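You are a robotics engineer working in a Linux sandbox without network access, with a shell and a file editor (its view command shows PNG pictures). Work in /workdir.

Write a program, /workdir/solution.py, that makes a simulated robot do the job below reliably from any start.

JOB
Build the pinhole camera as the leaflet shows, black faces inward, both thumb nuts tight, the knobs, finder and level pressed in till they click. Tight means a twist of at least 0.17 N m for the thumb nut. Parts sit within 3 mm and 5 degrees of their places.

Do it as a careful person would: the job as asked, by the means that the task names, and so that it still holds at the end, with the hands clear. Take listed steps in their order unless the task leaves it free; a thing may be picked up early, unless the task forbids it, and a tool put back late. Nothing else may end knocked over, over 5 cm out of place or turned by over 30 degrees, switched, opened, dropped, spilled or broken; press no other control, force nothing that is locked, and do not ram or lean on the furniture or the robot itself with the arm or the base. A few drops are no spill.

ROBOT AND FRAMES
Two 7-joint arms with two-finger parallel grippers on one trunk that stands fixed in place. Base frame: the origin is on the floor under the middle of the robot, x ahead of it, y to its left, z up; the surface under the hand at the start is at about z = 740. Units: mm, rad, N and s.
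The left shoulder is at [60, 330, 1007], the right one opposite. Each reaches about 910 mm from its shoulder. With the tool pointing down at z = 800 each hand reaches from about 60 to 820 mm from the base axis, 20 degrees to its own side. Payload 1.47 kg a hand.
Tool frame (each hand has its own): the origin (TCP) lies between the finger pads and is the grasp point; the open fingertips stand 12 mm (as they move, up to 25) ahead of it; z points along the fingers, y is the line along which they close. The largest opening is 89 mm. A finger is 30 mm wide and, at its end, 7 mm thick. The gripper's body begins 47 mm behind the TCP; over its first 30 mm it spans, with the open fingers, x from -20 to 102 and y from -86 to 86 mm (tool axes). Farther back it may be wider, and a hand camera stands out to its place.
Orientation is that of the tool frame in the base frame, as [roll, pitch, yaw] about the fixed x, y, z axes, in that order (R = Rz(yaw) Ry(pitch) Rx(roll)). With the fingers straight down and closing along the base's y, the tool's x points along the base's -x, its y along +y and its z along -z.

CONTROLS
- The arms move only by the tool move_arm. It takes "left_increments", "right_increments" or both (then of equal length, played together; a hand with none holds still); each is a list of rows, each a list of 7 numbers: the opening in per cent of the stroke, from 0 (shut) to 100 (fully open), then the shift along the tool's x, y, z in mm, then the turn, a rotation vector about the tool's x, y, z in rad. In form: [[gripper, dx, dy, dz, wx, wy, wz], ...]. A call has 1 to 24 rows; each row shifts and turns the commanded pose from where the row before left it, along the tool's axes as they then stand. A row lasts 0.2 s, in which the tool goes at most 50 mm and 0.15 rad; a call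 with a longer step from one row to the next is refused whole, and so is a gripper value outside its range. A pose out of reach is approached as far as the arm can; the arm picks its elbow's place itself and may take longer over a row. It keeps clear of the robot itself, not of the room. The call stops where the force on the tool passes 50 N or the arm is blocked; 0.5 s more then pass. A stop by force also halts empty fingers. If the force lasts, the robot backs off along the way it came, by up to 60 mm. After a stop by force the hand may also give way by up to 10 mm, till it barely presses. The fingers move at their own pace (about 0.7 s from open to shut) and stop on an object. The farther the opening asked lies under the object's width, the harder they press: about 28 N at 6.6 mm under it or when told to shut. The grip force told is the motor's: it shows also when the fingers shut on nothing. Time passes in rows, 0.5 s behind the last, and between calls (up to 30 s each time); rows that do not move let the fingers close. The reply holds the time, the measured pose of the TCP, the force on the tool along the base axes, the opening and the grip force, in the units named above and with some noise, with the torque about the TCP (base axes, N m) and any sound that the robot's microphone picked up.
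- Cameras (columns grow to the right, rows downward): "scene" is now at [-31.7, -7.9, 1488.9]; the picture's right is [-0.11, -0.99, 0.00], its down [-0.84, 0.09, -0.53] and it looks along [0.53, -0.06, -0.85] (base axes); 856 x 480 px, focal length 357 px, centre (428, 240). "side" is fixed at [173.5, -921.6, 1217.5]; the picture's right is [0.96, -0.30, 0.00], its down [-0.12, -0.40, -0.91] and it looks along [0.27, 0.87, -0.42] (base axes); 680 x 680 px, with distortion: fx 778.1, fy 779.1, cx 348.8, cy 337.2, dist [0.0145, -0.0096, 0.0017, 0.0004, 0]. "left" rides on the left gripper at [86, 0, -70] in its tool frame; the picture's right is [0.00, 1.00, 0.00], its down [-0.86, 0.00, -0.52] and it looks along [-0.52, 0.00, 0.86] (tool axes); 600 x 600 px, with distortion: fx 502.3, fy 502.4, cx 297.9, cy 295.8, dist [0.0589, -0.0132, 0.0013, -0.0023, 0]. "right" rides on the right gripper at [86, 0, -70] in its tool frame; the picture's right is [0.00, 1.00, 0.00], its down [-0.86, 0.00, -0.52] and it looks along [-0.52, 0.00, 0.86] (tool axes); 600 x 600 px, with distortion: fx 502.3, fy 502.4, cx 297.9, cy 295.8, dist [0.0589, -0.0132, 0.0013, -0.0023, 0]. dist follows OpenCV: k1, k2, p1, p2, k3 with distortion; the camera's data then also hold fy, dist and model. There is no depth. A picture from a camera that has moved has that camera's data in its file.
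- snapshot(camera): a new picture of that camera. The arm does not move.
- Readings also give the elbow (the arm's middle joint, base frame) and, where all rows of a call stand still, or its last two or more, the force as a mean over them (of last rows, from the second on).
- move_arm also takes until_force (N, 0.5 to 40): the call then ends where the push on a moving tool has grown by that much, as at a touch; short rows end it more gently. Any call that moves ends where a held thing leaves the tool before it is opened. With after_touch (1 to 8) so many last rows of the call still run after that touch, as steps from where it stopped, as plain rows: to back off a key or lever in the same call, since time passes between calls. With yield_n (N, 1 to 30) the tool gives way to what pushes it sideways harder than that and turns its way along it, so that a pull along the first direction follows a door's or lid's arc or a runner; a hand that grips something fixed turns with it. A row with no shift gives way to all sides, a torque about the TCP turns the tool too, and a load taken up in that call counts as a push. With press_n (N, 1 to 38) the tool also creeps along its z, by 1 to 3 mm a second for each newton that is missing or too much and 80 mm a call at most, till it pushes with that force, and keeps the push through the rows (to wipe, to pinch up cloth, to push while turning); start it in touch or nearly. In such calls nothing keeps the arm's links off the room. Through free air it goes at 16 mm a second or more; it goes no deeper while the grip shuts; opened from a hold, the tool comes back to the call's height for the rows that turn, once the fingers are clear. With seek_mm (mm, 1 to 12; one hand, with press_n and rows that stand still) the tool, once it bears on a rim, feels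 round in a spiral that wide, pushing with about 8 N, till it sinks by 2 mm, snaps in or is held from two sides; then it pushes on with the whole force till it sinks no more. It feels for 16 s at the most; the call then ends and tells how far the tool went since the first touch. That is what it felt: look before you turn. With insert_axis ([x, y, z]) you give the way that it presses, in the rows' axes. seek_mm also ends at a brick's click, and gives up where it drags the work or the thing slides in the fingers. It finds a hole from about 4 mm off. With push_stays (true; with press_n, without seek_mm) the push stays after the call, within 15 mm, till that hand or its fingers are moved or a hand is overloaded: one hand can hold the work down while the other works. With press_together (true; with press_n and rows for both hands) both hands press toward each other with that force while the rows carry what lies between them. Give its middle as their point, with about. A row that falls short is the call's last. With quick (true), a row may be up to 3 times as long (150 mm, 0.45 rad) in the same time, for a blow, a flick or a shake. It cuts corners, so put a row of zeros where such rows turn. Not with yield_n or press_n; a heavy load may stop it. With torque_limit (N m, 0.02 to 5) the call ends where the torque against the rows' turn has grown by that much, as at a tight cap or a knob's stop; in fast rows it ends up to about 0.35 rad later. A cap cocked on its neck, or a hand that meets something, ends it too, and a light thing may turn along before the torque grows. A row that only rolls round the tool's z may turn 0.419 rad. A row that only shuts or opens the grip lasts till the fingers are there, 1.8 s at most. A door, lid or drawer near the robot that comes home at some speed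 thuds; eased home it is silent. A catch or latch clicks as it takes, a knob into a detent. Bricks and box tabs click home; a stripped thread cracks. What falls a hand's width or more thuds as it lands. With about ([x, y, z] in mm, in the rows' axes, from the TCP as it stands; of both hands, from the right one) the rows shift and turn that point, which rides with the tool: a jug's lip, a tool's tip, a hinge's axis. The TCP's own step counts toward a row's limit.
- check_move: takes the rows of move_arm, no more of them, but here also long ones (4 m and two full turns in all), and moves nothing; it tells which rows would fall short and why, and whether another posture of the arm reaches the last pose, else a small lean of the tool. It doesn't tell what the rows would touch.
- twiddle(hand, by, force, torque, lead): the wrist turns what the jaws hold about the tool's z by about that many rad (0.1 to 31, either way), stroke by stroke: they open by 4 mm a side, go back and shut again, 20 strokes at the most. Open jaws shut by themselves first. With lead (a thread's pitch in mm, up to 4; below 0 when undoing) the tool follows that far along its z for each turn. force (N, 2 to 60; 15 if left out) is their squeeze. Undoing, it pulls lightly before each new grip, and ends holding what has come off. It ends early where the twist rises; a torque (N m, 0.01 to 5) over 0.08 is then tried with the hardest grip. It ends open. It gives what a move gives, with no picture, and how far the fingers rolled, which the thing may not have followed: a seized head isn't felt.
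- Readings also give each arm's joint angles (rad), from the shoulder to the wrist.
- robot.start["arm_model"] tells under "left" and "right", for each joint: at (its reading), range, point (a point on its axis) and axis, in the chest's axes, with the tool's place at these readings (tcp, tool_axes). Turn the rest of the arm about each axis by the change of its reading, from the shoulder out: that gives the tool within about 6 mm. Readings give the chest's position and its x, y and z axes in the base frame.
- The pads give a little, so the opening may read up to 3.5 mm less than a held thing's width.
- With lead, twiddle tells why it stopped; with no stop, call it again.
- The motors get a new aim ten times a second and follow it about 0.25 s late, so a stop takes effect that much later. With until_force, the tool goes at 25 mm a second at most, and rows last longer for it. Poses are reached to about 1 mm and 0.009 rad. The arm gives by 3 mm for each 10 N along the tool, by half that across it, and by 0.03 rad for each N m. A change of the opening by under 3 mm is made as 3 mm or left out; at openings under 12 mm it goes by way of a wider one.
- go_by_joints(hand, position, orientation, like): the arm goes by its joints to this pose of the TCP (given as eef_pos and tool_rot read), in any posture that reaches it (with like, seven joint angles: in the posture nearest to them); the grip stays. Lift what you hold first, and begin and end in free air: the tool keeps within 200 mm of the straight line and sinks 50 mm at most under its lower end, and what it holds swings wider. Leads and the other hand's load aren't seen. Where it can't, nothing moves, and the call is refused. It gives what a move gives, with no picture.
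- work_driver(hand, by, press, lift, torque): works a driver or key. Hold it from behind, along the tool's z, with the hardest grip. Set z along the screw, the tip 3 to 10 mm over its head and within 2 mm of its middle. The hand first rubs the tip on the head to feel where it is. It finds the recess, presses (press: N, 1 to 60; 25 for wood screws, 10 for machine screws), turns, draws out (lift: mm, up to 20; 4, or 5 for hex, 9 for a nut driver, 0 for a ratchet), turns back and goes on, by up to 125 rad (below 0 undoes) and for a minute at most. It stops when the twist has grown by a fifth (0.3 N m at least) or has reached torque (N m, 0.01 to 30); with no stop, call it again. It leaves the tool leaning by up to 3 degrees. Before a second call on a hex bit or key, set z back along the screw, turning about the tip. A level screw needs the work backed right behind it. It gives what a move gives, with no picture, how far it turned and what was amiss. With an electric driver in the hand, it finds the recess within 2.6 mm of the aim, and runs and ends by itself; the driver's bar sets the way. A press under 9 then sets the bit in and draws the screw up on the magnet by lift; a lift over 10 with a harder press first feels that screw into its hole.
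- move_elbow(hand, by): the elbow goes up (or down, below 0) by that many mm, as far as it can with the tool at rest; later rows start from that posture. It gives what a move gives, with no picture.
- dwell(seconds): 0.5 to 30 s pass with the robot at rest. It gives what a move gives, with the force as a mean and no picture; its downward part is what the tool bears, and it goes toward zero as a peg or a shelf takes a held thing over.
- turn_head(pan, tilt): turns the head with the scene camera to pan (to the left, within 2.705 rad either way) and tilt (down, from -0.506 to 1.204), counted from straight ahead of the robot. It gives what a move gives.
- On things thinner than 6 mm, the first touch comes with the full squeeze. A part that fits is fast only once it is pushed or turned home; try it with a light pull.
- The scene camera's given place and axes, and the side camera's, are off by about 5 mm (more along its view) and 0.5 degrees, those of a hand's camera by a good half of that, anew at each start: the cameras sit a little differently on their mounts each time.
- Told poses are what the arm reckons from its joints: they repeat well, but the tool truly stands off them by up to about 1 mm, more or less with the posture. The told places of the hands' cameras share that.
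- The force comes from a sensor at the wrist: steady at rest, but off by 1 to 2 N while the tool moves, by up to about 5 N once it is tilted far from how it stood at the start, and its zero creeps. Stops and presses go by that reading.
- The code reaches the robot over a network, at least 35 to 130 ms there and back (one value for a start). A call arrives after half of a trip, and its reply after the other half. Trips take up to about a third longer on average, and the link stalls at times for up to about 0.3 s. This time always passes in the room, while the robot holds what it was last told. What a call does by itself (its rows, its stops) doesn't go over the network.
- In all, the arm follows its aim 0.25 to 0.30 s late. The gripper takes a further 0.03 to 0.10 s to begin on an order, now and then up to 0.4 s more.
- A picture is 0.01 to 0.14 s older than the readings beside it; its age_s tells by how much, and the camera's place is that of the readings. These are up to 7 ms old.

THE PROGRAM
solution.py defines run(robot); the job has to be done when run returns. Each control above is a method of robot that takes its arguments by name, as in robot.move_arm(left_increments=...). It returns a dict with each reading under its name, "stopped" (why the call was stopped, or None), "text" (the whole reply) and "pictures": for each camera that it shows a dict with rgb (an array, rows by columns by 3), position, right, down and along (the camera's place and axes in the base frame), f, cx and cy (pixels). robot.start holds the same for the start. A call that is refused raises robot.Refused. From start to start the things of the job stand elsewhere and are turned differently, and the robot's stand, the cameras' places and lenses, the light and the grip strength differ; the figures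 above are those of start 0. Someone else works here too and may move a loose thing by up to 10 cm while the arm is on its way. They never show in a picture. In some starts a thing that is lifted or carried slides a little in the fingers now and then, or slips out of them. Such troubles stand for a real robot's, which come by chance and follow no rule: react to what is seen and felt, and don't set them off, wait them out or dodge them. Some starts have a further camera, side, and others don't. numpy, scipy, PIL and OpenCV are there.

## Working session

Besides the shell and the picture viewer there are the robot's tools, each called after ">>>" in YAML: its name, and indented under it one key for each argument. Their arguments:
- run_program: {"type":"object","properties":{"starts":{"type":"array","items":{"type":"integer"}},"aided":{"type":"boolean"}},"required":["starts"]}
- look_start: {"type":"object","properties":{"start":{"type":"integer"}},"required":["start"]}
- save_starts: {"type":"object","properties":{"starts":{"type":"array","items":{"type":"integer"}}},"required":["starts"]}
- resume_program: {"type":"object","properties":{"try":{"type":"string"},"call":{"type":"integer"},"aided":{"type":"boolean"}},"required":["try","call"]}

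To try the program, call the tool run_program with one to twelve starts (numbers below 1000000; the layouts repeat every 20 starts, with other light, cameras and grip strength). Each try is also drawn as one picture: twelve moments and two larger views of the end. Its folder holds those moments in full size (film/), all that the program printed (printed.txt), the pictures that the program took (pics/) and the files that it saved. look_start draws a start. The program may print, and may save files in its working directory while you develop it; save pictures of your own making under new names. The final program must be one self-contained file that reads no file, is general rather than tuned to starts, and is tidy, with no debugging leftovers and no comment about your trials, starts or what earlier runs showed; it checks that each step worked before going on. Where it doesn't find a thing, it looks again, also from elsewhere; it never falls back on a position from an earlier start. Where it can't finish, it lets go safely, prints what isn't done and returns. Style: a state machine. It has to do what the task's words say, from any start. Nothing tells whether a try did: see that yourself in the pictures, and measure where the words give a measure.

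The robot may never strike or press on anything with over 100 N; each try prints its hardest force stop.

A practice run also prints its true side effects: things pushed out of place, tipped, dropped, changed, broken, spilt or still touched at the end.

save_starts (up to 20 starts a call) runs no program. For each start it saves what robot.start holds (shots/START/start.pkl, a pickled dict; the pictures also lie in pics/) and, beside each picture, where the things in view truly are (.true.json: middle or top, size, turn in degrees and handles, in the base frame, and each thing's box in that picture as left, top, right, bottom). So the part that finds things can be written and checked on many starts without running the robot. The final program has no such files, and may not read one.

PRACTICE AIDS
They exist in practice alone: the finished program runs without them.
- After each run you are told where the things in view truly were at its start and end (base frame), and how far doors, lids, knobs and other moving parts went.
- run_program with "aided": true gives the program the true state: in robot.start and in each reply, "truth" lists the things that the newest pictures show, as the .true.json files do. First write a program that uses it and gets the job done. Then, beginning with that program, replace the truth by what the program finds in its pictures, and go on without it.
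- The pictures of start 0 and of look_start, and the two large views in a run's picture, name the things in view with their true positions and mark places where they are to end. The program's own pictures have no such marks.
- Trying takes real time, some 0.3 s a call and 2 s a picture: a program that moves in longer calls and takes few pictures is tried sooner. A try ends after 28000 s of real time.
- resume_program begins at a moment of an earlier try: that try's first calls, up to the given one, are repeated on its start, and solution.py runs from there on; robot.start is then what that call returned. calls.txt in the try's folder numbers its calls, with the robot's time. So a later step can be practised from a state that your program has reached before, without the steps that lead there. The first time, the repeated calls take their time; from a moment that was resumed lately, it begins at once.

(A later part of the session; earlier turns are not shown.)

```bash
cd /workdir/dev; cat p08_bench.py p05_find.py
```

```text
# ---------------------------------------------------------------- what is on the table

LARGE = ("front panel", "end block", "film roll")
SMALL = ("finder", "level", "thumb nut", "knob")
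THIN = ("pinhole plate", "shutter")
FOUND, SURE, CLEAR = 0.65, 0.9, 1.15


def level(T):
    """A pose set flat on the table."""
    return pose((T[0, 3], T[1, 3], TABLE), rot((0, 0, yaw_of(T))))


def nearer_way(T, model):
    """A pose, or the same turned end for end, whichever is more like another."""
    return min((T, T @ turn(z=math.pi)), key=lambda way: apart(way, model)[1])


def loaded(holder):
    """A holder together with the parts that are always in it."""
    parts = [(KINDS[name].shape, slot) for name, slot in SLOTS[holder.name] if name not in LARGE]
    return Kind(holder.name, joined([(holder.shape, np.eye(4))] + parts), "pine")


@functools.lru_cache(maxsize=8)
def assembled(steps, with_base=True):
    """The parts of some steps on their seats, as one shape in the base's frame."""
    parts = [(KINDS[STEPS[step][0]].shape, STEPS[step][1]) for step in steps]
    return joined([(KINDS["base"].shape, np.eye(4))] * with_base + parts)


def spun_like(kind, T, model):
    """A round part's pose T, spun about its axis to be most like another."""
    if kind.spin:
        return T
    x = T[:3, :3].T @ model[:3, 0]
    return T @ turn(z=math.atan2(x[1], x[0]))


class Thing:
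    def __init__(self, kind, T):
        self.kind, self.T, self.slotted = kind, T, False

    @property
    def solid(self):
        return self.kind.shape, self.T

    @property
    def middle(self):
        return apply(self.T, self.kind.shape.middle)


class Bench:
    """The table, the loose things on it and the camera as far as it is built."""

    def __init__(self):
        self.table, self.things, self.clutter, self.built = None, [], [], []
        self.mistakes = []

    @property
    def base(self):
        return self.named("base")[0]

    def build(self, step):
        """Notes that a step is done: from now on its part belongs to the base."""
        self.built.append(step)
        self.base.kind = Kind("base", assembled(tuple(self.built)), "walnut black pine")

    def named(self, *names):
        return [thing for thing in self.things if thing.kind.name in names]

    def holder_of(self, thing):
        return min(self.named(*SLOTS), key=lambda holder: norm(holder.middle - thing.middle))

    def solids(self, *without):
        return [thing.solid for thing in self.things if thing not in without] + self.clutter

    def floor(self, places, without=()):
        """The height of the table, a holder or the camera's top at places (x, y)."""
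        z = np.full(np.shape(places)[:-1], TABLE)
        tops = [(holder.T, holder.kind.shape.boxes[0, 1]) for holder in self.named(*SLOTS) if holder not in without]
        if self.named("base") and self.base not in without:
            closed = any(STEPS[step][0] == "top plate" for step in self.built)
            tops.append((self.base.T, (90, 28, LID) if closed else (90, 40, DECK)))
        for T, top in tops:
            z = z + top[2] * (np.abs((places - T[:2, 3]) @ T[:2, :2]) < top[:2]).all(-1)
        return z

    def read(self, view, *without):
        return Reading(view, self.table, self.solids(*without))

    def finds(self, kind, readings, places, keep=3, without=()):
        """What is found of a kind at places, the best first."""
        found, floor, others = [], functools.partial(self.floor, without=without), self.solids(*without)
        for place in places:
            near = [r for r in readings if r.view.within(r.view.project(place), -kind.shape.radius)]
            if near:
                starts = search(kind, near, place, floor, keep)
                if kind.name in SMALL and len(readings) == 1 and not without:
                    starts += search_edges(kind, near[0].view, place, floor(place[:2]),
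                                           near_to(others, kind.shape, pose(place)))
                found.append(best_of([Find(kind, T, near, others, odd=odd) for T, odd in starts]))
        distinct = []
        for find in sorted(found, key=lambda find: -find.merit):
            room = np.sort(kind.shape.hi - kind.shape.lo)[1] * 0.7
            if find.merit > FOUND and all(norm(find.middle - other.middle) > room for other in distinct):
                distinct.append(find)
        return distinct

    def add(self, kind, T, readings):
        """Adds a thing. One that stands in line with one of its slots is taken to be in it."""
        thing = Thing(kind, T)
        for holder in self.named(*SLOTS):
            for name, slot in SLOTS[holder.kind.name]:
                off = inv(holder.T @ slot) @ T
                if (name == kind.name and abs(off[2, 2]) > 0.99 and norm(off[:2, 3]) < 15
                        and (abs(off[0, 0]) > 0.9 or not kind.spin)):
                    thing.T, thing.slotted = holder.T @ slot, True
        self.things.append(thing)
        for reading in readings:
            reading.cover(*thing.solid, grow=1.0)
        return thing

    def forget(self, thing):
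        """Drops a thing that may have been a mistake."""
        self.things.remove(thing)
        self.mistakes.append((thing.kind, thing.middle))

    def missing(self, name):
        wanted = sum(part == name for step, (part, _) in enumerate(STEPS) if step not in self.built)
        return (wanted if KINDS[name].jaws else 1) - len(self.named(name))

    def seek(self, name, readings, least=FOUND):
        """Adds the things of a kind that aren't known yet, as far as the readings show them."""
        kind, count = KINDS[name], self.missing(name)
        if count > 0:
            sought = loaded(kind) if name in SLOTS else kind
            finds = self.finds(sought, readings, seeds(kind, readings, count + 3 + len(self.mistakes), self.floor))
            if kind.jaws:
                finds = [find for find in finds if find.evidence > 0 and margin_in(self.table, find.middle[:2]) > 3]
            for find in finds:
                find.merit -= 0.35 * sum(kind is other and norm(find.middle - place) < 25
                                         for other, place in self.mistakes)
                find.merit -= 0.7 * any(shape.distance(apply(inv(T), find.middle)[None])[0] < 12
                                        for shape, T in self.clutter)
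            for find in sorted(finds, key=lambda find: -find.merit)[:count]:
                if find.merit > least:
                    note("seek", name, find.middle, find.T[2, 2], find.merit, find.purity, find.support)  #D
                    thing = self.add(kind, find.T, readings)
                    if name in SLOTS:
                        self.unpack(thing, readings)

    def seek_leaflet(self, readings):
        """Adds the leaflet, which faces the robot, by its outline in the last reading."""
        kind, view = KINDS["leaflet"], readings[-1].view
        tried = [snapped(kind.shape, pose((x, y, TABLE + 1), rot((yaw - QUARTER) * UP) @ kind.rests[0]), view, 160, count=55)
                 for x, y, _ in seeds(kind, readings, 3, self.floor) for yaw in np.linspace(-0.24, 0.24, 7)]
        finds = [Find(kind, T, readings) for _, T in sorted(tried, key=lambda item: -item[0])[:4]]
        for find in sorted(finds, key=lambda find: -find.merit)[:1]:
            note("seek leaflet", find.T[:3, 3], yaw_of(find.T), find.merit, find.purity, find.support)  #D
            if find.merit > FOUND:
                self.add(kind, find.T, readings)
                self.add(PROP, level(find.T), readings)

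    def refind(self, thing, views, thorough):
        """Finds a known thing again in close views; if thorough, however it lies and is turned.
        A thin plate may lean in its slot: it is then given as the fingers will set it upright."""
        kind, shape, others, view = thing.kind, thing.kind.shape, self.solids(thing), views[0]
        readings, near = [self.read(each, thing) for each in views], near_to(others, shape, thing.T)
        middle = thing.middle + nudge(shape, thing.T, readings[0], 8, 9)
        middle = view.on_level(view.project(middle), thing.middle[2])
        play = {"roll": 0.025, "spin": 0.04} if thing.slotted and kind.name in THIN else {}
        finds = [Find(kind, T, readings, others, **play) for T in (thing.T, snap(shape, thing.T, view, 10, near))]
        finds.append(Find(kind, pose(middle - thing.middle) @ thing.T, readings, others, odd=True, **play))
        if thorough and not thing.slotted:
            finds += self.finds(kind, readings, [middle], 10, (thing,))
        best = best_of(finds)
        if thorough and kind.name in SMALL:
            centre = apply(best.T, shape.centroid)
            best = best_of([best] + [Find(kind, T, readings, others, odd)
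                                     for T, odd in search_edges(kind, view, centre, self.floor(centre[:2]), near)])
        if thorough and best.support < 0.75 and not thing.slotted:
            sight = (view.eye - best.middle) / (view.eye - best.middle)[2]
            starts = [finds[-1].T] + [pose(lift * sight) @ best.T for lift in (0, 9, 18)]
            leaning = best_of([Find(kind, T, readings, others, roll=0.2, pitch=0.2) for T in starts])
            note("leaning", best.support, leaning.support, apart(best.T, leaning.T))  #D
            sunk = leaning.T[2, 3] - shape.lowest(leaning.T[:3, :3]) < TABLE - 2.5
            best = leaning if leaning.support > best.support + 0.12 and not sunk else best
        if thorough and (kind.spin == 1 or abs(best.T[2, 2]) < 0.9 and not kind.ends_alike):
            centre = apply(best.T, shape.centroid)
            about = snap(shape, pose(centre) @ turn(z=math.pi) @ pose(-centre) @ best.T, view, 6, near)
            best = told_apart(best, Find(kind, about, readings, others), readings, near)
        if thorough and kind.name == "thumb nut" and abs(best.T[2, 2]) > 0.9:
            if any(boss_up(best.T, each) for each in views) != (best.T[2, 2] < 0):
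                best = Find(kind, best.T @ shift(z=shape.hi[2]) @ turn(x=math.pi), readings, others)
        if play:
            best.T = pose(apply(best.T, 9 * UP) - 9 * UP, rot(yaw_of(best.T) * UP))
        self.doubt = best  #D
        sure = best.merit > SURE and best.evidence > 2 or best.support > (0.38 if thing.slotted else 0.7)
        return best if sure else None

    def unpack(self, holder, readings):
        """Adds the parts in a holder's slots."""
        slots = [(KINDS[name], slot) for name, slot in SLOTS[holder.kind.name]]
        holder.T = max((level(holder.T), level(holder.T) @ turn(z=math.pi)), key=lambda T: sum(
            total_score(kind.shape, [T @ slot], readings)[0, 0] for kind, slot in slots))
        for kind, slot in slots:
            find = Find(kind, holder.T @ slot, readings, [holder.solid])
            if kind.name not in LARGE or find.purity > -0.3 and find.support > 0.45:
                self.add(kind, holder.T @ slot, readings)

    def survey(self, views, head, names):
        """Reads pictures from above, and one from the head, for the leaflet and the kinds named."""
        readings = [Reading(view) for view in views + [head]]
        if self.table is None:
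            self.table = table_outline(readings)
        for reading in readings:
            reading.keep_to(self.table)
            for shape, T in self.solids():
                reading.cover(shape, T, grow=1.0)
        if not self.named("leaflet"):
            self.seek_leaflet(readings)
        if names == SMALL:
            self.mark_clutter(readings)
        for name in names:
            known = len(self.things)
            self.seek(name, readings[:-1])
            for thing in self.things[known:]:
                readings[-1].cover(*thing.solid, grow=10.0)

    def mark_clutter(self, readings):
        """Marks large things that aren't of the kit. The head, which also sees the arms, is asked
        only about places that the hands haven't seen."""
        for reading in readings:
            for place, radius in clutter_in(reading):
                spot = np.array([[*place, TABLE + 5]])
                seen = reading is readings[-1] and any(other.view.sees(spot)[0] for other in readings[:-1])
                if not seen and all(shape.distance(apply(inv(T), spot))[0] > 25 for shape, T in self.solids()):
                    shape = Shape([cyl(2 * min(radius, 60), (0, 100), "print")], step=30)
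                    self.clutter.append((shape, shift(*place, TABLE)))
        for reading, solid in itertools.product(readings, self.clutter):
            reading.cover(*solid)


# ---------------------------------------------------------------- finding things by colour

#COLOURS
LEVELS, STRAY, VOID = 64, 0.4, -1


def hues(linear, mat):
    """Log ratios of red and blue to green, and log brightness, all against the mat's colour."""
    logs = np.log(linear / mat + 0.05)
    return np.stack([logs[..., 0] - logs[..., 1], logs[..., 2] - logs[..., 1], logs[..., 1]], -1)


def mat_colour(rgb):
    pixels = LINEAR[rgb[::4, ::4]].reshape(-1, 3)
    r, g, b = pixels.T
    green = (g > 1.25 * r) & (g > 1.05 * b) & (g > 0.02)
    return np.median(pixels[green], 0) if green.sum() > 200 else np.array([0.10, 0.17, 0.11])


class Reading:
    """A view read by its colours, against a backdrop of the table and the things already known."""

    def __init__(self, view, table=None, solids=()):
        self.view = view
        r, g, b = (view.rgb.astype(np.int32) * LEVELS >> 8).transpose(2, 0, 1)
        cells = (r * LEVELS + g) * LEVELS + b
        present = np.bincount(cells.ravel(), minlength=LEVELS ** 3) > 0
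        self.cells = (np.cumsum(present) - 1).astype(np.uint16)[cells]
        colours = (np.column_stack(np.unravel_index(np.flatnonzero(present), (LEVELS,) * 3)) + 0.5) / LEVELS
        features = hues(colours ** 2.2, mat_colour(view.rgb))[:, None]
        self.odds = np.zeros((len(colours), len(PAINT)), np.float32)
        for name, blobs in COLOURS.items():
            share, middle, spread = np.hsplit(np.array(blobs), (1, 4))
            density = np.exp(-0.5 * (((features - middle) / spread) ** 2).sum(2)) / spread.prod(1)
            self.odds[:, PAINT[name]] = density @ share[:, 0] / STRAY
        rows, columns = np.mgrid[0:view.size[1]:2, 0:view.size[0]:2]
        self.rays = view.rays(np.stack([columns, rows], -1)).astype(np.float32)
        self.depth = (TABLE - view.eye[2]) / np.minimum(self.rays[..., 2], -1e-3)
        self.ground = (view.eye[:2] + self.rays[..., :2] * self.depth[..., None]).astype(np.float32)
        self.paint = np.zeros(self.depth.shape, np.int8)
        for shape, T in view.blinds:
            self.cover(shape, T, VOID)
        if table is not None:
            self.keep_to(table)
        for shape, T in solids:
            self.cover(shape, T)

    def keep_to(self, table):
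        self.paint[(self.paint == PAINT["mat"]) & (margin_in(table, self.ground) < 0)] = VOID

    def cover(self, shape, T, paint=None, grow=0.0):
        """Adds a solid to the backdrop."""
        corners = apply(T, list(itertools.product(*zip(shape.lo - grow, shape.hi + grow))))
        pixels = np.clip(self.view.project(corners) / 2, -4, 1e4)
        (u0, v0), (u1, v1) = np.maximum(pixels.min(0) - 3, 0).astype(int), pixels.max(0).astype(int) + 5
        for top in range(v0, min(v1, len(self.rays)), 40):
            window = np.s_[top:min(top + 40, v1), u0:u1]
            rays = self.rays[window]
            if rays.size:
                far, paints = shape.cast(apply(inv(T), self.view.eye), rays.reshape(-1, 3) @ T[:3, :3], grow)
                far, paints = far.reshape(rays.shape[:2]), paints.reshape(rays.shape[:2])
                nearer = far < self.depth[window]
                self.depth[window][nearer] = far[nearer]
                paints = np.where(paints == PAINT["print"], VOID, paints)
                self.paint[window][nearer] = paints[nearer] if paint is None else paint

    def _gain(self, cells, paint, behind):
        own, other = self.odds[cells, paint], self.odds[cells, behind]
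        return (own - other - 0.5) / (own + other + 1)

    def gains(self, paints):
        """At half size, how much better than the backdrop one of paints explains each pixel."""
        gain = np.max([self._gain(self.cells[::2, ::2], paint, self.paint) for paint in paints], 0)
        return np.where(self.paint == VOID, 0, gain).astype(np.float32)

    def unexplained(self):
        return (self.odds[self.cells[::2, ::2], self.paint] < 0.3) & (self.paint == PAINT["mat"])

    def vote(self, shape, A, B):
        """In pixels, how much better the colours bear out pose B of a shape than A, where the two differ."""
        corners = self.view.project(np.vstack([apply(T, shape.points) for T in (A, B)]))
        (u0, v0), (u1, v1) = np.clip([corners.min(0) - 3, corners.max(0) + 3], 0, self.view.size - 1).astype(int)
        v, u = np.mgrid[v0:v1 + 1, u0:u1 + 1]
        rays, behind, paints = self.view.rays(np.stack([u, v], -1)).reshape(-1, 3), self.paint[v // 2, u // 2], []
        for T in (A, B):
            far, paint = (a.reshape(u.shape) for a in shape.cast(apply(inv(T), self.view.eye), rays @ T[:3, :3]))
            paints.append(np.where(far < self.depth[v // 2, u // 2], paint, behind))
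        differ = (paints[0] != paints[1]) & (behind != VOID)
        differ = cv2.morphologyEx(differ.astype(np.uint8), cv2.MORPH_OPEN, np.ones((4, 4), np.uint8)) > 0
        first, second = (self.odds[self.cells[v, u], paint][differ] for paint in paints)
        return float(((second - first) / (first + second + 1)).sum())

    def score(self, shape, poses, thin=1, swell=1.0):
        """For each pose of a shape: the gain summed over its picture, and that picture's area.
        Steel counts only where it faces up: elsewhere it mirrors what lies around it."""
        view = self.view
        P, N, paints = (column[::thin] for column in shape.skin)
        P = shape.middle + swell * (P - shape.middle)
        local = inv(view.T) @ poses
        C = (local[:, :3, :3] @ P.T + local[:, :3, 3:]).astype(np.float32)
        eyes = -(local[:, :3, 3:].transpose(0, 2, 1) @ local[:, :3, :3])[:, 0]
        facing = (eyes @ N.T - (N * P).sum(1)) * thin * swell ** 2
        owner, point = np.nonzero((facing > 0) & (C[:, 2] > 20))
        x, y, z = C[owner, :, point].T
        pixels = np.rint(np.stack(view.bend(x / z, y / z), -1) * view.focal + view.centre).astype(int)
        inside = view.within(pixels, 0)
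        u, v = np.clip(pixels, 0, view.size - 1).T
        behind = self.paint[v // 2, u // 2]
        counts = inside & (behind != VOID) & (behind != paints[point]) & (z < self.depth[v // 2, u // 2] + 6)
        counts &= (paints[point] != PAINT["steel"]) | ((poses[:, 2, :3] @ unit(N).T)[owner, point] > 0.5)
        area = counts * facing[owner, point] * view.focal.prod() / z ** 3
        gain = self._gain(self.cells[v, u], paints[point], behind)
        return np.array([np.bincount(owner, weights, len(poses)) for weights in (gain * area, area)])


def margin_in(outline, points):
    """How far inside a convex outline points lie."""
    sides = unit(np.roll(outline, -1, 0) - outline)
    inward = np.column_stack([-sides[:, 1], sides[:, 0]]).astype(np.float32)
    return (points @ inward.T - (outline * inward).sum(1).astype(np.float32)).min(-1)


def table_outline(readings):
    """The convex outline of the mat that the readings show."""
    points = []
    for reading in readings:
        mat = (reading.odds[reading.cells[::2, ::2], PAINT["mat"]] > 20) & (reading.paint != VOID)
        mat = cv2.morphologyEx(mat.astype(np.uint8), cv2.MORPH_OPEN, np.ones((5, 5), np.uint8))
        points.append(reading.ground[(mat > 0) & (np.abs(reading.ground) < 1500).all(2)])
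    hull = cv2.convexHull(np.vstack(points))
    return cv2.approxPolyDP(hull, 6, True)[:, 0].astype(float)


def seeds(kind, readings, count, floor):
    """The likeliest places for a kind's middle, by its tints."""
    found = []
    size = np.sort(kind.shape.hi - kind.shape.lo)
    height = kind.shape.lowest(kind.rests[0]) + kind.rests[0][2] @ kind.shape.middle
    for reading in readings:
        scale = reading.view.focal[0] / 2 / np.median(reading.depth)
        sigma = max(0.8, 0.2 * math.sqrt(size[1] * size[2]) * scale)
        small = min(1.0, 3 / sigma)
        gain = cv2.resize(np.maximum(reading.gains(kind.tints), -0.15), None, fx=small, fy=small,
                          interpolation=cv2.INTER_AREA)
        gain = cv2.GaussianBlur(gain, (0, 0), sigma * small)
        wide = int(3 * sigma * small) | 1
        rows, columns = np.nonzero((gain >= cv2.dilate(gain, np.ones((wide, wide), np.uint8))) & (gain > 0.04))
        pixels = (np.column_stack([columns, rows]) + 0.5) * 2 / small - 1
        cells = tuple(np.minimum(pixels, reading.view.size - 1).T[::-1].astype(int) // 2)
        behind = reading.view.eye + reading.rays[cells] * reading.depth[cells][:, None]
        under = np.minimum(floor(behind[:, :2]), behind[:, 2] + 8)
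        found += zip(gain[rows, columns], reading.view.on_level(pixels, np.maximum(under, TABLE) + height))
    chosen = []
    for _, place in sorted(found, key=lambda item: -item[0]):
        if len(chosen) < count and all(norm(place - other) > 0.7 * size[1] for other in chosen):
            chosen.append(place)
    return chosen


def total_score(shape, poses, readings, thin=1, swell=1.0):
    return sum(reading.score(shape, np.asarray(poses), thin, swell) for reading in readings)


def nudge(shape, T, reading, span=16.0, count=17):
    """The shift across the line of sight that lays a shape best on its colours."""
    steps = np.linspace(-span, span, count)
    grid = np.array(list(itertools.product(steps, steps))) @ reading.view.T[:3, :2].T
    return grid[reading.score(shape, np.array([pose(d) @ T for d in grid]))[0].argmax()]


def search(kind, readings, place, floor, keep):
    """The poses at rest about a place that explain the colours best, each with its oddness."""
    shape, turns, states, rests = kind.shape, [], [], []
    for number, rest in enumerate(kind.rests):
        on_end = abs(rest[2, 2]) > 0.99
        count = 1 if kind.spin == 0 and on_end else 16
        turns.append(pose((0, 0, shape.lowest(rest) + rest[2] @ shape.middle), rest) @ pose(-shape.middle))
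        for k in range(count // 2 if kind.spin == 2 and on_end else count):
            states.append((place[0], place[1], 2 * math.pi * k / count))
            rests.append(number)
    turns, states, rests = np.array(turns), np.array(states), np.array(rests)

    def poses(states, turns):
        T = np.tile(np.eye(4), states.shape[:-1] + (1, 1))
        T[..., 0, 0] = T[..., 1, 1] = np.cos(states[..., 2])
        T[..., 1, 0], T[..., 0, 1] = np.sin(states[..., 2]), -np.sin(states[..., 2])
        T[..., :2, 3], T[..., 2, 3] = states[..., :2], floor(states[..., :2])
        return T @ turns

    moves = np.vstack([np.zeros(3), np.eye(3), -np.eye(3)]) * (0.22 * shape.radius, 0.22 * shape.radius, 0.25)
    for sweep in range(14):
        axes = poses(states, np.eye(4))[:, :3, :3]
        trials = states[:, None] + 0.79 ** sweep * moves @ axes.transpose(0, 2, 1)
        gain = total_score(shape, poses(trials, turns[rests, None]).reshape(-1, 4, 4), readings,
                           5 if sweep < 4 else 3 if sweep < 9 else 1)[0].reshape(len(states), -1)
        states, gain = trials[np.arange(len(states)), gain.argmax(1)], gain.max(1)
        firsts, others = [], []
        for k in np.argsort(0.15 * (rests >= kind.usual) * np.abs(gain) - gain):
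            kin = [j for j in firsts + others if rests[j] == rests[k]]
            if all(abs(wrap(states[k, 2] - states[j, 2])) > 0.15 for j in kin):
                (firsts if len(kin) < keep // 5 else others).append(k)
        chosen = (firsts + others)[:max(keep, int(len(states) * 0.75))]
        states, rests = states[chosen], rests[chosen]
    return list(zip(poses(states, turns[rests]), rests >= kind.usual))[:keep]


def search_edges(kind, view, place, floor, others):
    """The poses at rest, about the line of sight to a place, that lie best on the edges."""
    shape = kind.shape
    for number, rest in enumerate(kind.rests):
        centre = view.on_level(view.project(place), floor + shape.lowest(rest) + rest[2] @ shape.centroid)
        yaws = np.arange(1 if kind.spin == 0 and abs(rest[2, 2]) > 0.99 else 24) * math.pi / 12
        tried = [snapped(shape, pose(centre, rot(yaw * UP) @ rest) @ pose(-shape.centroid), view, 5, others, count=17)
                 for yaw in yaws]
        for _, T in sorted(tried, key=lambda item: -item[0])[:4]:
            yield T, number >= kind.usual


class Find:
    """A pose for a kind, refined on the edges, with how well the pictures bear it out."""

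    def __init__(self, kind, T, readings, others=(), odd=False, roll=0.002, pitch=0.002, spin=1.0):
        shape, views = kind.shape, [reading.view for reading in readings]
        loose = max(3.0, 0.05 * shape.radius)
        self.kind, self.odd = kind, odd
        self.T, self.support, self.evidence = fit(
            shape, T, views, (loose, loose, 0.01 + 20 * pitch, roll, pitch, 2 * spin * loose / shape.radius),
            rot(yaw_of(T) * UP), others=near_to(others, shape, T), reaches=COARSE if loose > 4 else COARSE[1:])
        self.middle = apply(self.T, shape.middle)
        self.gain, self.area = total_score(shape, [self.T], readings)[:, 0]
        gain, area = total_score(shape, [self.T], readings, swell=1.35)[:, 0]
        self.purity = self.gain / max(self.area, 30)
        self.halo = (gain - self.gain) / max(area - self.area, 30)
        self.merit = self.purity + self.support - 0.6 * max(self.halo + 0.4, 0)


def near_to(solids, shape, T, within=90.0):
    middle = apply(T, shape.middle)
    return [(other, U) for other, U in solids
            if other.distance(apply(inv(U), middle)[None])[0] < shape.radius + within]


def best_of(finds):
    """Of several readings of one thing, that which explains most."""
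    area, evidence = max(find.area for find in finds) + 1, max(max(find.evidence for find in finds), 5)
    return max(finds, key=lambda find: find.gain / area + find.support + 0.25 * find.evidence / evidence
               - 0.1 * find.odd)


def told_apart(first, second, readings, others):
    """Of two finds that look much alike, that whose own edges and colours, which the other lacks, are seen."""
    if abs(first.merit - second.merit) > 0.25:
        return best_of([first, second])
    reach, width = (3, 1.5) if first.kind.spin else (4, 7.0)
    finds, shares = (first, second), [0.0, 0.0]
    for reading in readings:
        tracks = [Track(reading.view, find.kind.shape, find.T, others, reach) for find in finds]
        for k in (0, 1) if all(len(track.P) for track in tracks) else ():
            own = np.linalg.norm(tracks[k].pixels[:, None] - tracks[1 - k].pixels, axis=2).min(1) > reach + 2
            shares[k] += (tracks[k].match(finds[k].T, width)[2][own] - 0.3).sum()
    votes = sum(reading.vote(first.kind.shape, first.T, second.T) for reading in readings)
    note("told apart", shares, second.support - first.support, votes)  #D
    lead = shares[1] - shares[0] + 100 * (second.support - first.support) + votes / 25
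    return second if lead > 0 else first


def boss_up(T, view):
    """Whether a thumb nut that lies flat shows the shade of its boss on its upper face."""
    face = [[(r * math.cos(a), r * math.sin(a), 14 if T[2, 2] > 0 else 3.3) for r in np.arange(4, 11, 0.5)]
            for a in np.arange(48) * math.pi / 24]
    tones = cv2.remap(view.rgb[..., :2].mean(2), view.project(apply(T, face)).astype(np.float32), None, cv2.INTER_LINEAR)
    tones = sum(np.roll(tones, k, 0) for k in range(7)) + 1
    banks = np.minimum(np.maximum.accumulate(tones, 1), np.maximum.accumulate(tones[:, ::-1], 1)[:, ::-1])
    return (tones / banks).min() < 0.8


def clutter_in(reading):
    """Round stand-ins for the large things in a picture that nothing known explains."""
    cell, corner = 4.0, np.array([0.0, -1000.0])
    rows, columns = np.mgrid[0:300, 0:500]
    ground = np.dstack([corner[0] + cell * rows, corner[1] + cell * columns, np.full(rows.shape, TABLE)])
    seen = cv2.remap(reading.unexplained().astype(np.uint8),
                     (reading.view.project(ground) / 2).astype(np.float32), None, cv2.INTER_NEAREST)
    large = cv2.morphologyEx(seen, cv2.MORPH_OPEN, cv2.getStructuringElement(cv2.MORPH_ELLIPSE, (11, 11)))
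    for outline in cv2.findContours(large, cv2.RETR_EXTERNAL, cv2.CHAIN_APPROX_SIMPLE)[0]:
        (column, row), radius = cv2.minEnclosingCircle(outline)
        yield corner + cell * np.array([row, column]), cell * radius
```

```bash
cd /workdir/dev; cat p10_cell.py; cat /tmp/s7.py
```

```text
# ---------------------------------------------------------------- moving and looking

PINCH = np.array([0.0, 0.0, 16.0])


@functools.lru_cache(maxsize=None)
def blanket(height):
    """A layer over the whole table that stands for things whose places aren't known."""
    return Shape([box(1000, 1600, (0, height), "print")], step=500), shift(500, 0, TABLE)


def slide_cost(shape, A, B, pinch):
    """The evidence that it takes to believe in a slide from pose A to B. A turn about the pinch
    or a slide downward is likelier than any other."""
    x, y, z = apply(B @ inv(A), pinch) - pinch
    return 0.25 * gone(shape, A, B) + 0.7 * math.hypot(x, y, max(z, 0))


class Cell:
    """The robot at its bench."""

    def __init__(self, robot):
        self.robot, self.rig, self.bench = robot, Rig(robot), Bench()
        self.arms, self.surveyed = self.rig.arms, False

    def obstacles(self, height=75, more=()):
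        return Obstacles([*self.bench.solids(), *more, blanket(height if self.surveyed else 105)])

    def make_room(self, arm):
        for other in self.arms:
            if other is not arm and not other.parked:
                self.park(other)

    def move(self, arm, goal, more=()):
        """Moves an arm to goal, over what is in the way and any more solids; tells whether it got there."""
        for _ in range(2):
            paths = itertools.islice(routes(arm, goal, self.obstacles(more=more)), 0, 9, 2)
            path = next((path for path in paths if len(path) < 24 and arm.reaches(path)), None)
            if path is None:
                break
            if arm.follow(path, rest=1):
                arm.way_back = path[-2::-1]
                return True
            note("SHORT", arm.hand, apart(arm.T, goal), arm.stopped, arm.q)  #D
            if arm.stopped and "force" in arm.stopped:
                raise Trouble(f"the {arm.hand} arm has met something")
        note("no route", arm.hand, goal[:3, 3])  #D
        return False

    def travel(self, arm, goal):
        self.make_room(arm)
        return self.move(arm, goal)

    def park(self, arm, more=()):
        """Takes an arm up and aside, if need be back the way it came, to see its half of the table."""
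        goals = [arm.viewpoint((480, arm.side * 390, TABLE), 540, heading) for heading in (0, 0.8, -0.8)]
        while not any(self.move(arm, goal, more) for goal in goals) and arm.way_back:
            path, arm.way_back = arm.way_back, []
            arm.follow(path)
        arm.parked = True

    def withdraw(self, arm):
        """Draws an empty hand back along its fingers and up."""
        back = arm.aim @ shift(z=-20)
        arm.follow([back, cleared(back, arm.balls(), self.obstacles())], stride=15)

    def within_reach(self, plan):
        """Asks the robot whether the arm can go through a plan."""
        arm, path = plan.arm, []
        here, q = arm.aim, arm.q
        for site in (plan.pick, plan.place):
            above = raised(site.tool, 90)
            leg, q = swing(arm.chain, here, q, above)
            path, here = path + leg[2:-1:2] + [above, site.tool, above], above
        self.make_room(arm)
        return len(path) < 24 and arm.reaches(path[:-1])

    def plumb(self, arm, place, gap):
        """A handy pose of the tool at a place, with the fingers straight down."""
        tools = [pose(place, self.bench.base.T[:3, :3] @ rot(k * math.pi / 4 * UP) @ DOWN) for k in range(8)]
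        Q, costs = arm.chain.solve(tools, arm.q)
        obstacles = Obstacles(self.bench.solids())
        costs += 0.3 * np.abs(Q[:, 6] - arm.q[6]) - [room_for([tool], gap, obstacles, 3.0) for tool in tools]
        return tools[costs.argmin()]

    def head_view(self):
        return View(self.robot.snapshot(camera="scene")["pictures"]["scene"])

    def view_of(self, arm, target, far, leans=(0.3, 0.54, 0.1), heading=None, without=(), unlike=()):
        """A picture of a point from a pose that the arm gets to easily, or None. The line of sight
        may be hidden by the things without, and is to differ from those of the views unlike."""
        outward = math.atan2(target[1] - arm.side * 330, target[0] - 60)
        choices = grid((far, far + 60, far + 140), np.arange(-5, 7) * math.pi / 6, leans)
        tools = np.array([arm.viewpoint(target, *choice) for choice in choices])
        Q, costs = arm.chain.solve(tools, arm.q)
        for k, (distance, bearing, lean) in enumerate(choices):
            costs[k] += (distance - far) / 30 + 0.4 * leans.index(lean) + (
                0.3 * abs(Q[k, 6] - arm.q[6]) if heading is None else 2 * abs(wrap(bearing - outward - heading)))
            costs[k] += sum(8 * max(0.0, 0.9 - angle_between((tools[k] @ arm.mount)[:3, 3] - target, view.eye - target))
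                            for view in unlike)
        obstacles, balls, tries = self.obstacles(40), arm.balls(), 0
        for k in np.argsort(costs)[:np.isfinite(costs).sum()]:
            eye = (tools[k] @ arm.mount)[:3, 3]
            hidden = any(shape.cast(apply(inv(T), eye), (target - eye)[None] @ T[:3, :3], 4.0)[0][0] < 0.9
                         for shape, T in self.bench.solids(*without))
            if not hidden and is_free([tools[k]], balls, obstacles):
                if self.travel(arm, tools[k]):
                    return arm.look()
                tries += 1
                if tries == 4:
                    break
        return None

    def handiest_view(self, target, *wishes):
        """As view_of, by the arm that is nearer or at work already, else by the other."""
        arms = sorted(self.arms, key=lambda arm: 150 * arm.parked - arm.side * target[1])
        return next(filter(None, (self.view_of(arm, target, *wishes) for arm in arms)), None)

    def look_for(self, names, first=None):
        """Looks over the table, patch by patch, as long as things of the kinds named are missing.
        A doubtful find counts only when no patch has shown a better one."""
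        places, views = grid((380, 620), (0, 320, -320)), []
        if first is not None:
            places = [first[:2]] + sorted(places, key=lambda place: norm(place - first[:2]))
        for x, y in places:
            if all(self.bench.missing(name) <= 0 for name in names):
                return
            view = self.handiest_view(np.array([x, y, TABLE]), 360, (0.1, 0.3), 0, self.bench.things)
            if view:
                if view.sees(self.bench.base.middle[None])[0]:
                    self.locate_base(view)
                views.append(view)
                readings = [self.bench.read(view)]
                for name in names:
                    self.bench.seek(name, readings, CLEAR)
                show("search", view, [t.solid for t in self.bench.named(*names)] + [self.bench.base.solid])  #D
        readings = [self.bench.read(view) for view in views]
        for name in names:
            self.bench.seek(name, readings)

    def calibrate(self, arm):
        """Measures how an arm's camera sits, from views of the base, and finds the base exactly."""
        base = self.bench.base
        target = base.T[:3, 3] + 35 * UP
        views = [self.view_of(arm, target, far, (lean,), heading, (base,)) for heading, lean, far in
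                 ((0, 0.1, 260), (1.9, 0.54, 240), (0, 0.7, 240), (-1.9, 0.54, 240))]
        views = [view for view in views if view]
        readings, results = [Reading(view) for view in views], []
        for T in (base.T, base.T @ turn(z=math.pi)) if len(views) > 1 else ():
            for _ in range(2):
                for view in views:
                    view.T = view.tool @ arm.mount
                offsets = [-nudge(base.kind.shape, level(T), reading) for reading in readings]
                mount, T, share = calibrate(base.kind.shape, level(T), views, arm.mount, offsets)
            results.append((share, mount, T))
        share, mount, T = max(results, key=lambda result: result[0], default=(0, None, None))
        note("calibrate", arm.hand, len(views), [r[0] for r in results])  #D
        if share < 0.62:
            raise Trouble("the base can't be made out")
        arm.mount, base.T = mount, level(T)

    def locate_base(self, view, others=()):
        """Fits the camera, as far as it is built, to a view; tells whether it was seen."""
        base = self.bench.base
        shape, others = base.kind.shape, list(others) + self.bench.solids(base)

        def fitted(T, loose):
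            freedom = (loose, loose, 0.6, 0.0002, 0.0002, 0.01 * loose)
            return fit(shape, level(T), [view], freedom, others=near_to(others, shape, T), reaches=COARSE[1:])

        T, share, evidence = fitted(base.T, 1.2)
        note("base", (T - base.T)[:3, 3], wrap(yaw_of(T) - yaw_of(base.T)) * 57.3, share, evidence)  #D
        if share < 0.55:
            starts = [snap(shape, base.T @ turn(z=yaw), view, 12, others) for yaw in (0, -0.05, 0.05)]
            if evidence < 35:
                reading = Reading(view, self.bench.table, others)
                places = seeds(base.kind, [reading], 3, self.bench.floor) + [base.middle]
                finds = self.bench.finds(base.kind, [reading], places, 3, (base,))
                starts += [nearer_way(find.T, base.T) for find in finds[:2]]
            moved = max((fitted(start, 4.0) for start in starts), key=lambda result: result[2])
            note("base moved?", (moved[0] - base.T)[:3, 3], moved[1:])  #D
            if moved[2] > max(1.25 * evidence + 8, 30):
                T, share, evidence = moved
        if evidence > (18 if share > 0.42 else 30):
            base.T = level(T)
        return evidence > 18

    def locate_holder(self, thing):
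        """Finds anew the holder that a part stands in; the parts in it go with it."""
        bench = self.bench
        holder = bench.holder_of(thing)
        group = [holder] + [other for other in bench.things if other.slotted and bench.holder_of(other) is holder]
        view = self.handiest_view(holder.middle, 420, (0.1, 0.3), 0, bench.things)
        for find in bench.finds(holder.kind, [bench.read(view, *group)], [holder.middle], 3, group) if view else ():
            change = level(nearer_way(find.T, holder.T)) @ inv(holder.T)
            note("holder", holder.kind.name, apply(change, holder.middle) - holder.middle, yaw_of(change) * 57.3, find.merit)  #D
            for each in group:
                each.T = change @ each.T

    def find_base(self, arm):
        """Looks for the base past the part in the fingers: crosswise, from either side, from higher up."""
        for lift, side, spin in ((50, 0, QUARTER), (0, 0, 0), (0, 1, 0), (90, 0, 0), (180, 1, 0)):
            view = self.look_aside(arm, side, lift, spin)
            if self.locate_base(view, [(arm.load[0], view.tool @ arm.load[1])]):
                show("aside", view, [self.bench.base.solid])  #D
                return view
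        raise Trouble("the camera isn't made out")

    def locate_host(self, view, names, others):
        """The base's frame as the built parts named have it, which may sit a little off."""
        bench = self.bench
        if not names:
            return bench.base.T
        host = assembled(tuple(step for step in bench.built if STEPS[step][0] in names), False)
        rest = assembled(tuple(step for step in bench.built if STEPS[step][0] not in names))
        T, share, _ = fit(host, bench.base.T, [view], (0.4, 0.4, 0.6, 0.0002, 0.0002, 0.004), bench.base.T[:3, :3],
                          others=[(rest, bench.base.T), *others])
        note("host", (inv(bench.base.T) @ T)[:3, 3], wrap(yaw_of(T) - yaw_of(bench.base.T)) * 57.3, share)  #D
        return level(T)

    def fit_load(self, arm, view, H, loose=False):
        """Fits the pose H of the part in the fingers to a view; returns the pose and its evidence.
        A part can roll only in a shallow grip, and a slight rise is the view's error of depth."""
        shape, axes, about = arm.load[0], view.tool[:3, :3], apply(view.tool, PINCH)
        start, others = view.tool @ H, [self.bench.base.solid]
        trials = [(start, (0.6, 0.25, 0.1, 0.003, 0.003, 0.002))]
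        if loose:
            _, y, z = apply(H, shape.points).T
            pinched = z[(np.abs(y) > arm.load_width / 2 - 1) & (z < tip_at(arm.gap))]
            shallow = len(pinched) == 0 or np.ptp(pinched) < 14
            roll = 0.01 if shallow else 0.002
            swings = [(0, pitch) for pitch in (0, -0.035, 0.035, -0.08, 0.08, -0.2, 0.2)]
            swings += [(k * angle, 0) for k, angle in grid(BOTH, (0.035, 0.08)[:1 + (shape.radius > 25)]) if shallow]
            swung = [twist(np.array([0, 0, 0, *swing, 0]), axes, about) @ start for swing in swings]
            trials = [(T, (0.6, 0.3, 0.6, roll, 0.03, 0.002)) for T in swung]
            for T in swung[:1] + swung[3:7]:
                trials.append((snap(shape, T, view, 12, others, axes.T[::2]), (2, 0.3, 2, roll, 0.05, 0.002)))
        results = [fit(shape, T, [view], freedom, axes, about, others, COARSE[1:] if loose else FINE)
                   for T, freedom in trials]
        T, share, evidence = max(results, key=lambda result: result[2] - slide_cost(shape, start, result[0], about))
        rise, points = (apply(T @ inv(start), about) - about)[2], apply(T, shape.points)
        if loose and 0 < rise < 3.5:
            sight = points[points[:, 2] < points[:, 2].min() + 3].mean(0) - view.eye
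            T = pose(sight * rise / max(-sight[2], 60)) @ T
        D = inv(view.tool) @ T @ inv(H)  #D
        note("loose" if loose else "load", apply(D, PINCH) - PINCH, rotvec(D)[:2] * 57.3, share, evidence)  #D
        return inv(view.tool) @ T, evidence

    def has_slid(self, arm, view, held, slid):
        """Whether a view speaks clearly for the second of two fits of the part in the fingers."""
        shape, poses = arm.load[0], view.tool @ np.array([held[0], slid[0]])
        gains, areas = self.bench.read(view).score(shape, poses)
        lead = slid[1] - held[1] + 15 * (gains[1] - gains[0]) / (areas.max() + 200)
        doubt = (0.5 + 0.05 * abs(held[1])) * (1 if gone(shape, *poses) > 2 else 4)
        note("lead", lead, "needs", doubt + slide_cost(shape, *poses, apply(view.tool, PINCH)))  #D
        return lead > doubt + slide_cost(shape, *poses, apply(view.tool, PINCH))

    def look_aside(self, arm, side=0, lift=0, spin=0.0):
        """A picture from a little before or behind the camera, or with the hand spun; it then comes back."""
        here, obstacles = arm.aim, Obstacles(self.bench.solids())
        up = cleared(raised(here, lift), arm.balls(), self.obstacles())
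        asides = sorted((pose(60 * k * self.bench.base.T[:3, 1]) @ up for k in BOTH),
                        key=lambda T: T[:3, 3] @ -(here @ arm.mount)[:3, 2], reverse=bool(side))
        if spin:
            asides = [pose(up[:3, 3], rot(k * spin * UP) @ up[:3, :3]) for k in BOTH]
        aside = next((T for T in asides if is_free(between(up, T, 6), arm.balls(), obstacles, 10.0)
                      and arm.reaches([up, T])), raised(up, 30))
        arm.follow([up, aside], stride=20, rest=1)
        view = arm.look()
        arm.follow([up, here], stride=20, rest=1)
        return view

    def measure_load(self, arm, view):
        """Looks whether the part has slid in the fingers, and makes sure of a long slide."""
        shape, H = arm.load
        held, slid = (self.fit_load(arm, view, H, loose) for loose in (False, True))
        moved = self.has_slid(arm, view, held, slid)
        if moved and gone(shape, held[0], slid[0]) > 2:
            show("slid", view, [(shape, view.tool @ slid[0]), (shape, view.tool @ held[0])])  #D
            view = self.look_aside(arm)
            held, slid = (self.fit_load(arm, view, T) for T, _ in (held, slid))
            moved = self.has_slid(arm, view, held, slid)
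            show("slid2", view, [(shape, view.tool @ slid[0]), (shape, view.tool @ held[0])])  #D
            note("SLID" * int(moved))  #D
        arm.load = shape, (slid if moved else held)[0]

    def hold_down(self, arm, point, worker):
        """Sets the shut fingertips on a point and bears down, leaning away from the other hand,
        which is to spin about its z at the pose worker. Tells whether there was a way."""
        tips, radii = hand_balls(0)
        away = math.atan2(*(point - worker[:3, 3])[1::-1])
        tools = []
        for lean, bearing, spin in grid((0.3, 0.45, 0.6), (0, -0.6, 0.6), np.arange(4) * QUARTER):
            T = turn(z=away + bearing) @ turn(y=lean) @ turn(z=spin) @ pose(rotation=DOWN)
            points = apply(T, tips[radii == 0])
            tools.append(pose(point - points[points[:, 2] < points[:, 2].min() + 0.5].mean(0)) @ T)
        sweep = Shape([cyl(216, (-160, -45), "print"), cyl(130, (-400, 25), "print")], step=200)
        Q, costs = arm.chain.solve(tools, arm.q)
        obstacles = Obstacles(self.bench.solids())
        for k, tool in enumerate(tools):
            room = Obstacles([(sweep, worker)]).room(apply(tool, tips), radii, 60.0)
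            free = room > 20 and room_for([raised(tool, 4)], 0, obstacles) > 2
            costs[k] += tilts(tool) + 0.1 * abs(Q[k, 6] - arm.q[6]) - room / 20 if free else np.inf
        arm.grip = 0.0
        for k in np.argsort(costs)[:min(np.isfinite(costs).sum(), 8)]:
            if self.move(arm, raised(tools[k], 22)) and arm.reaches([raised(tools[k], -4)]):
                arm.follow([raised(tools[k], lift) for lift in (16, 11, 7, 4, 2, 0, -2, -4)], until_force=4)
                arm.play([[0.0] * 7] * 5, press_n=10, push_stays=True)
                note("held down", arm.hand, tilts(tools[k]) * 57.3, (arm.T - tools[k])[:3, 3], arm.force)  #D
                return True
        return False
import sys; sys.path.insert(0,'/workdir/dev')
from off import *
import glob
def gv(run,n):
    d,items=pickle.load(open(glob.glob(f'/workdir/runs/{run}/v{n:03d}_*')[0],'rb')); d.pop('_tones',0)
    v=View.__new__(View); v.__dict__.update(d); v.rgb=cv2.imdecode(d['rgb'],1)[...,::-1].copy(); v.blinds=[(finger_shape(round(d['gap'])),v.tool)]
    return v,items
def case(run,step,ns,T0=None,plan=True):
    print('=====',run,step); j=ck(run,step); j.within_reach=lambda p:True; b=j.bench
    vs=[gv(run,n) for n in ns]; T=vs[0][1][0][1]
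    th=min(b.named(j.kind.name),key=lambda t:norm(t.T[:3,3]-T[:3,3])); th.T=T if T0 is None else T0(T); th.slotted=False; j.thing=th
    for k in range(len(vs)):
        f=b.refind(th,[v for v,_ in vs[:k+1]],True); f=b.doubt; print('found',f.middle,f.T[2,:3],f.merit,f.support)
    th.T=f.T; t=time.time()
    try: j.make_plan(); print('place',j.plan.place.part[:3,3],j.plan.place.part[2,:3])
    except Trouble as e: print('TROUBLE',e)
    print('t',time.time()-t); return j
if __name__=='__main__':
    case('024_start41',11,(66,67)); case('024_start40',11,(63,64)); case('024_start50',11,(61,)); case('024_start44',3,(25,))
    for r in ('024_start48','024_start49'):
        n=int(sorted(glob.glob(f'/workdir/runs/{r}/v*inspect*'))[-1].split('/v')[-1][:3]); case(r,8,(n,))
```

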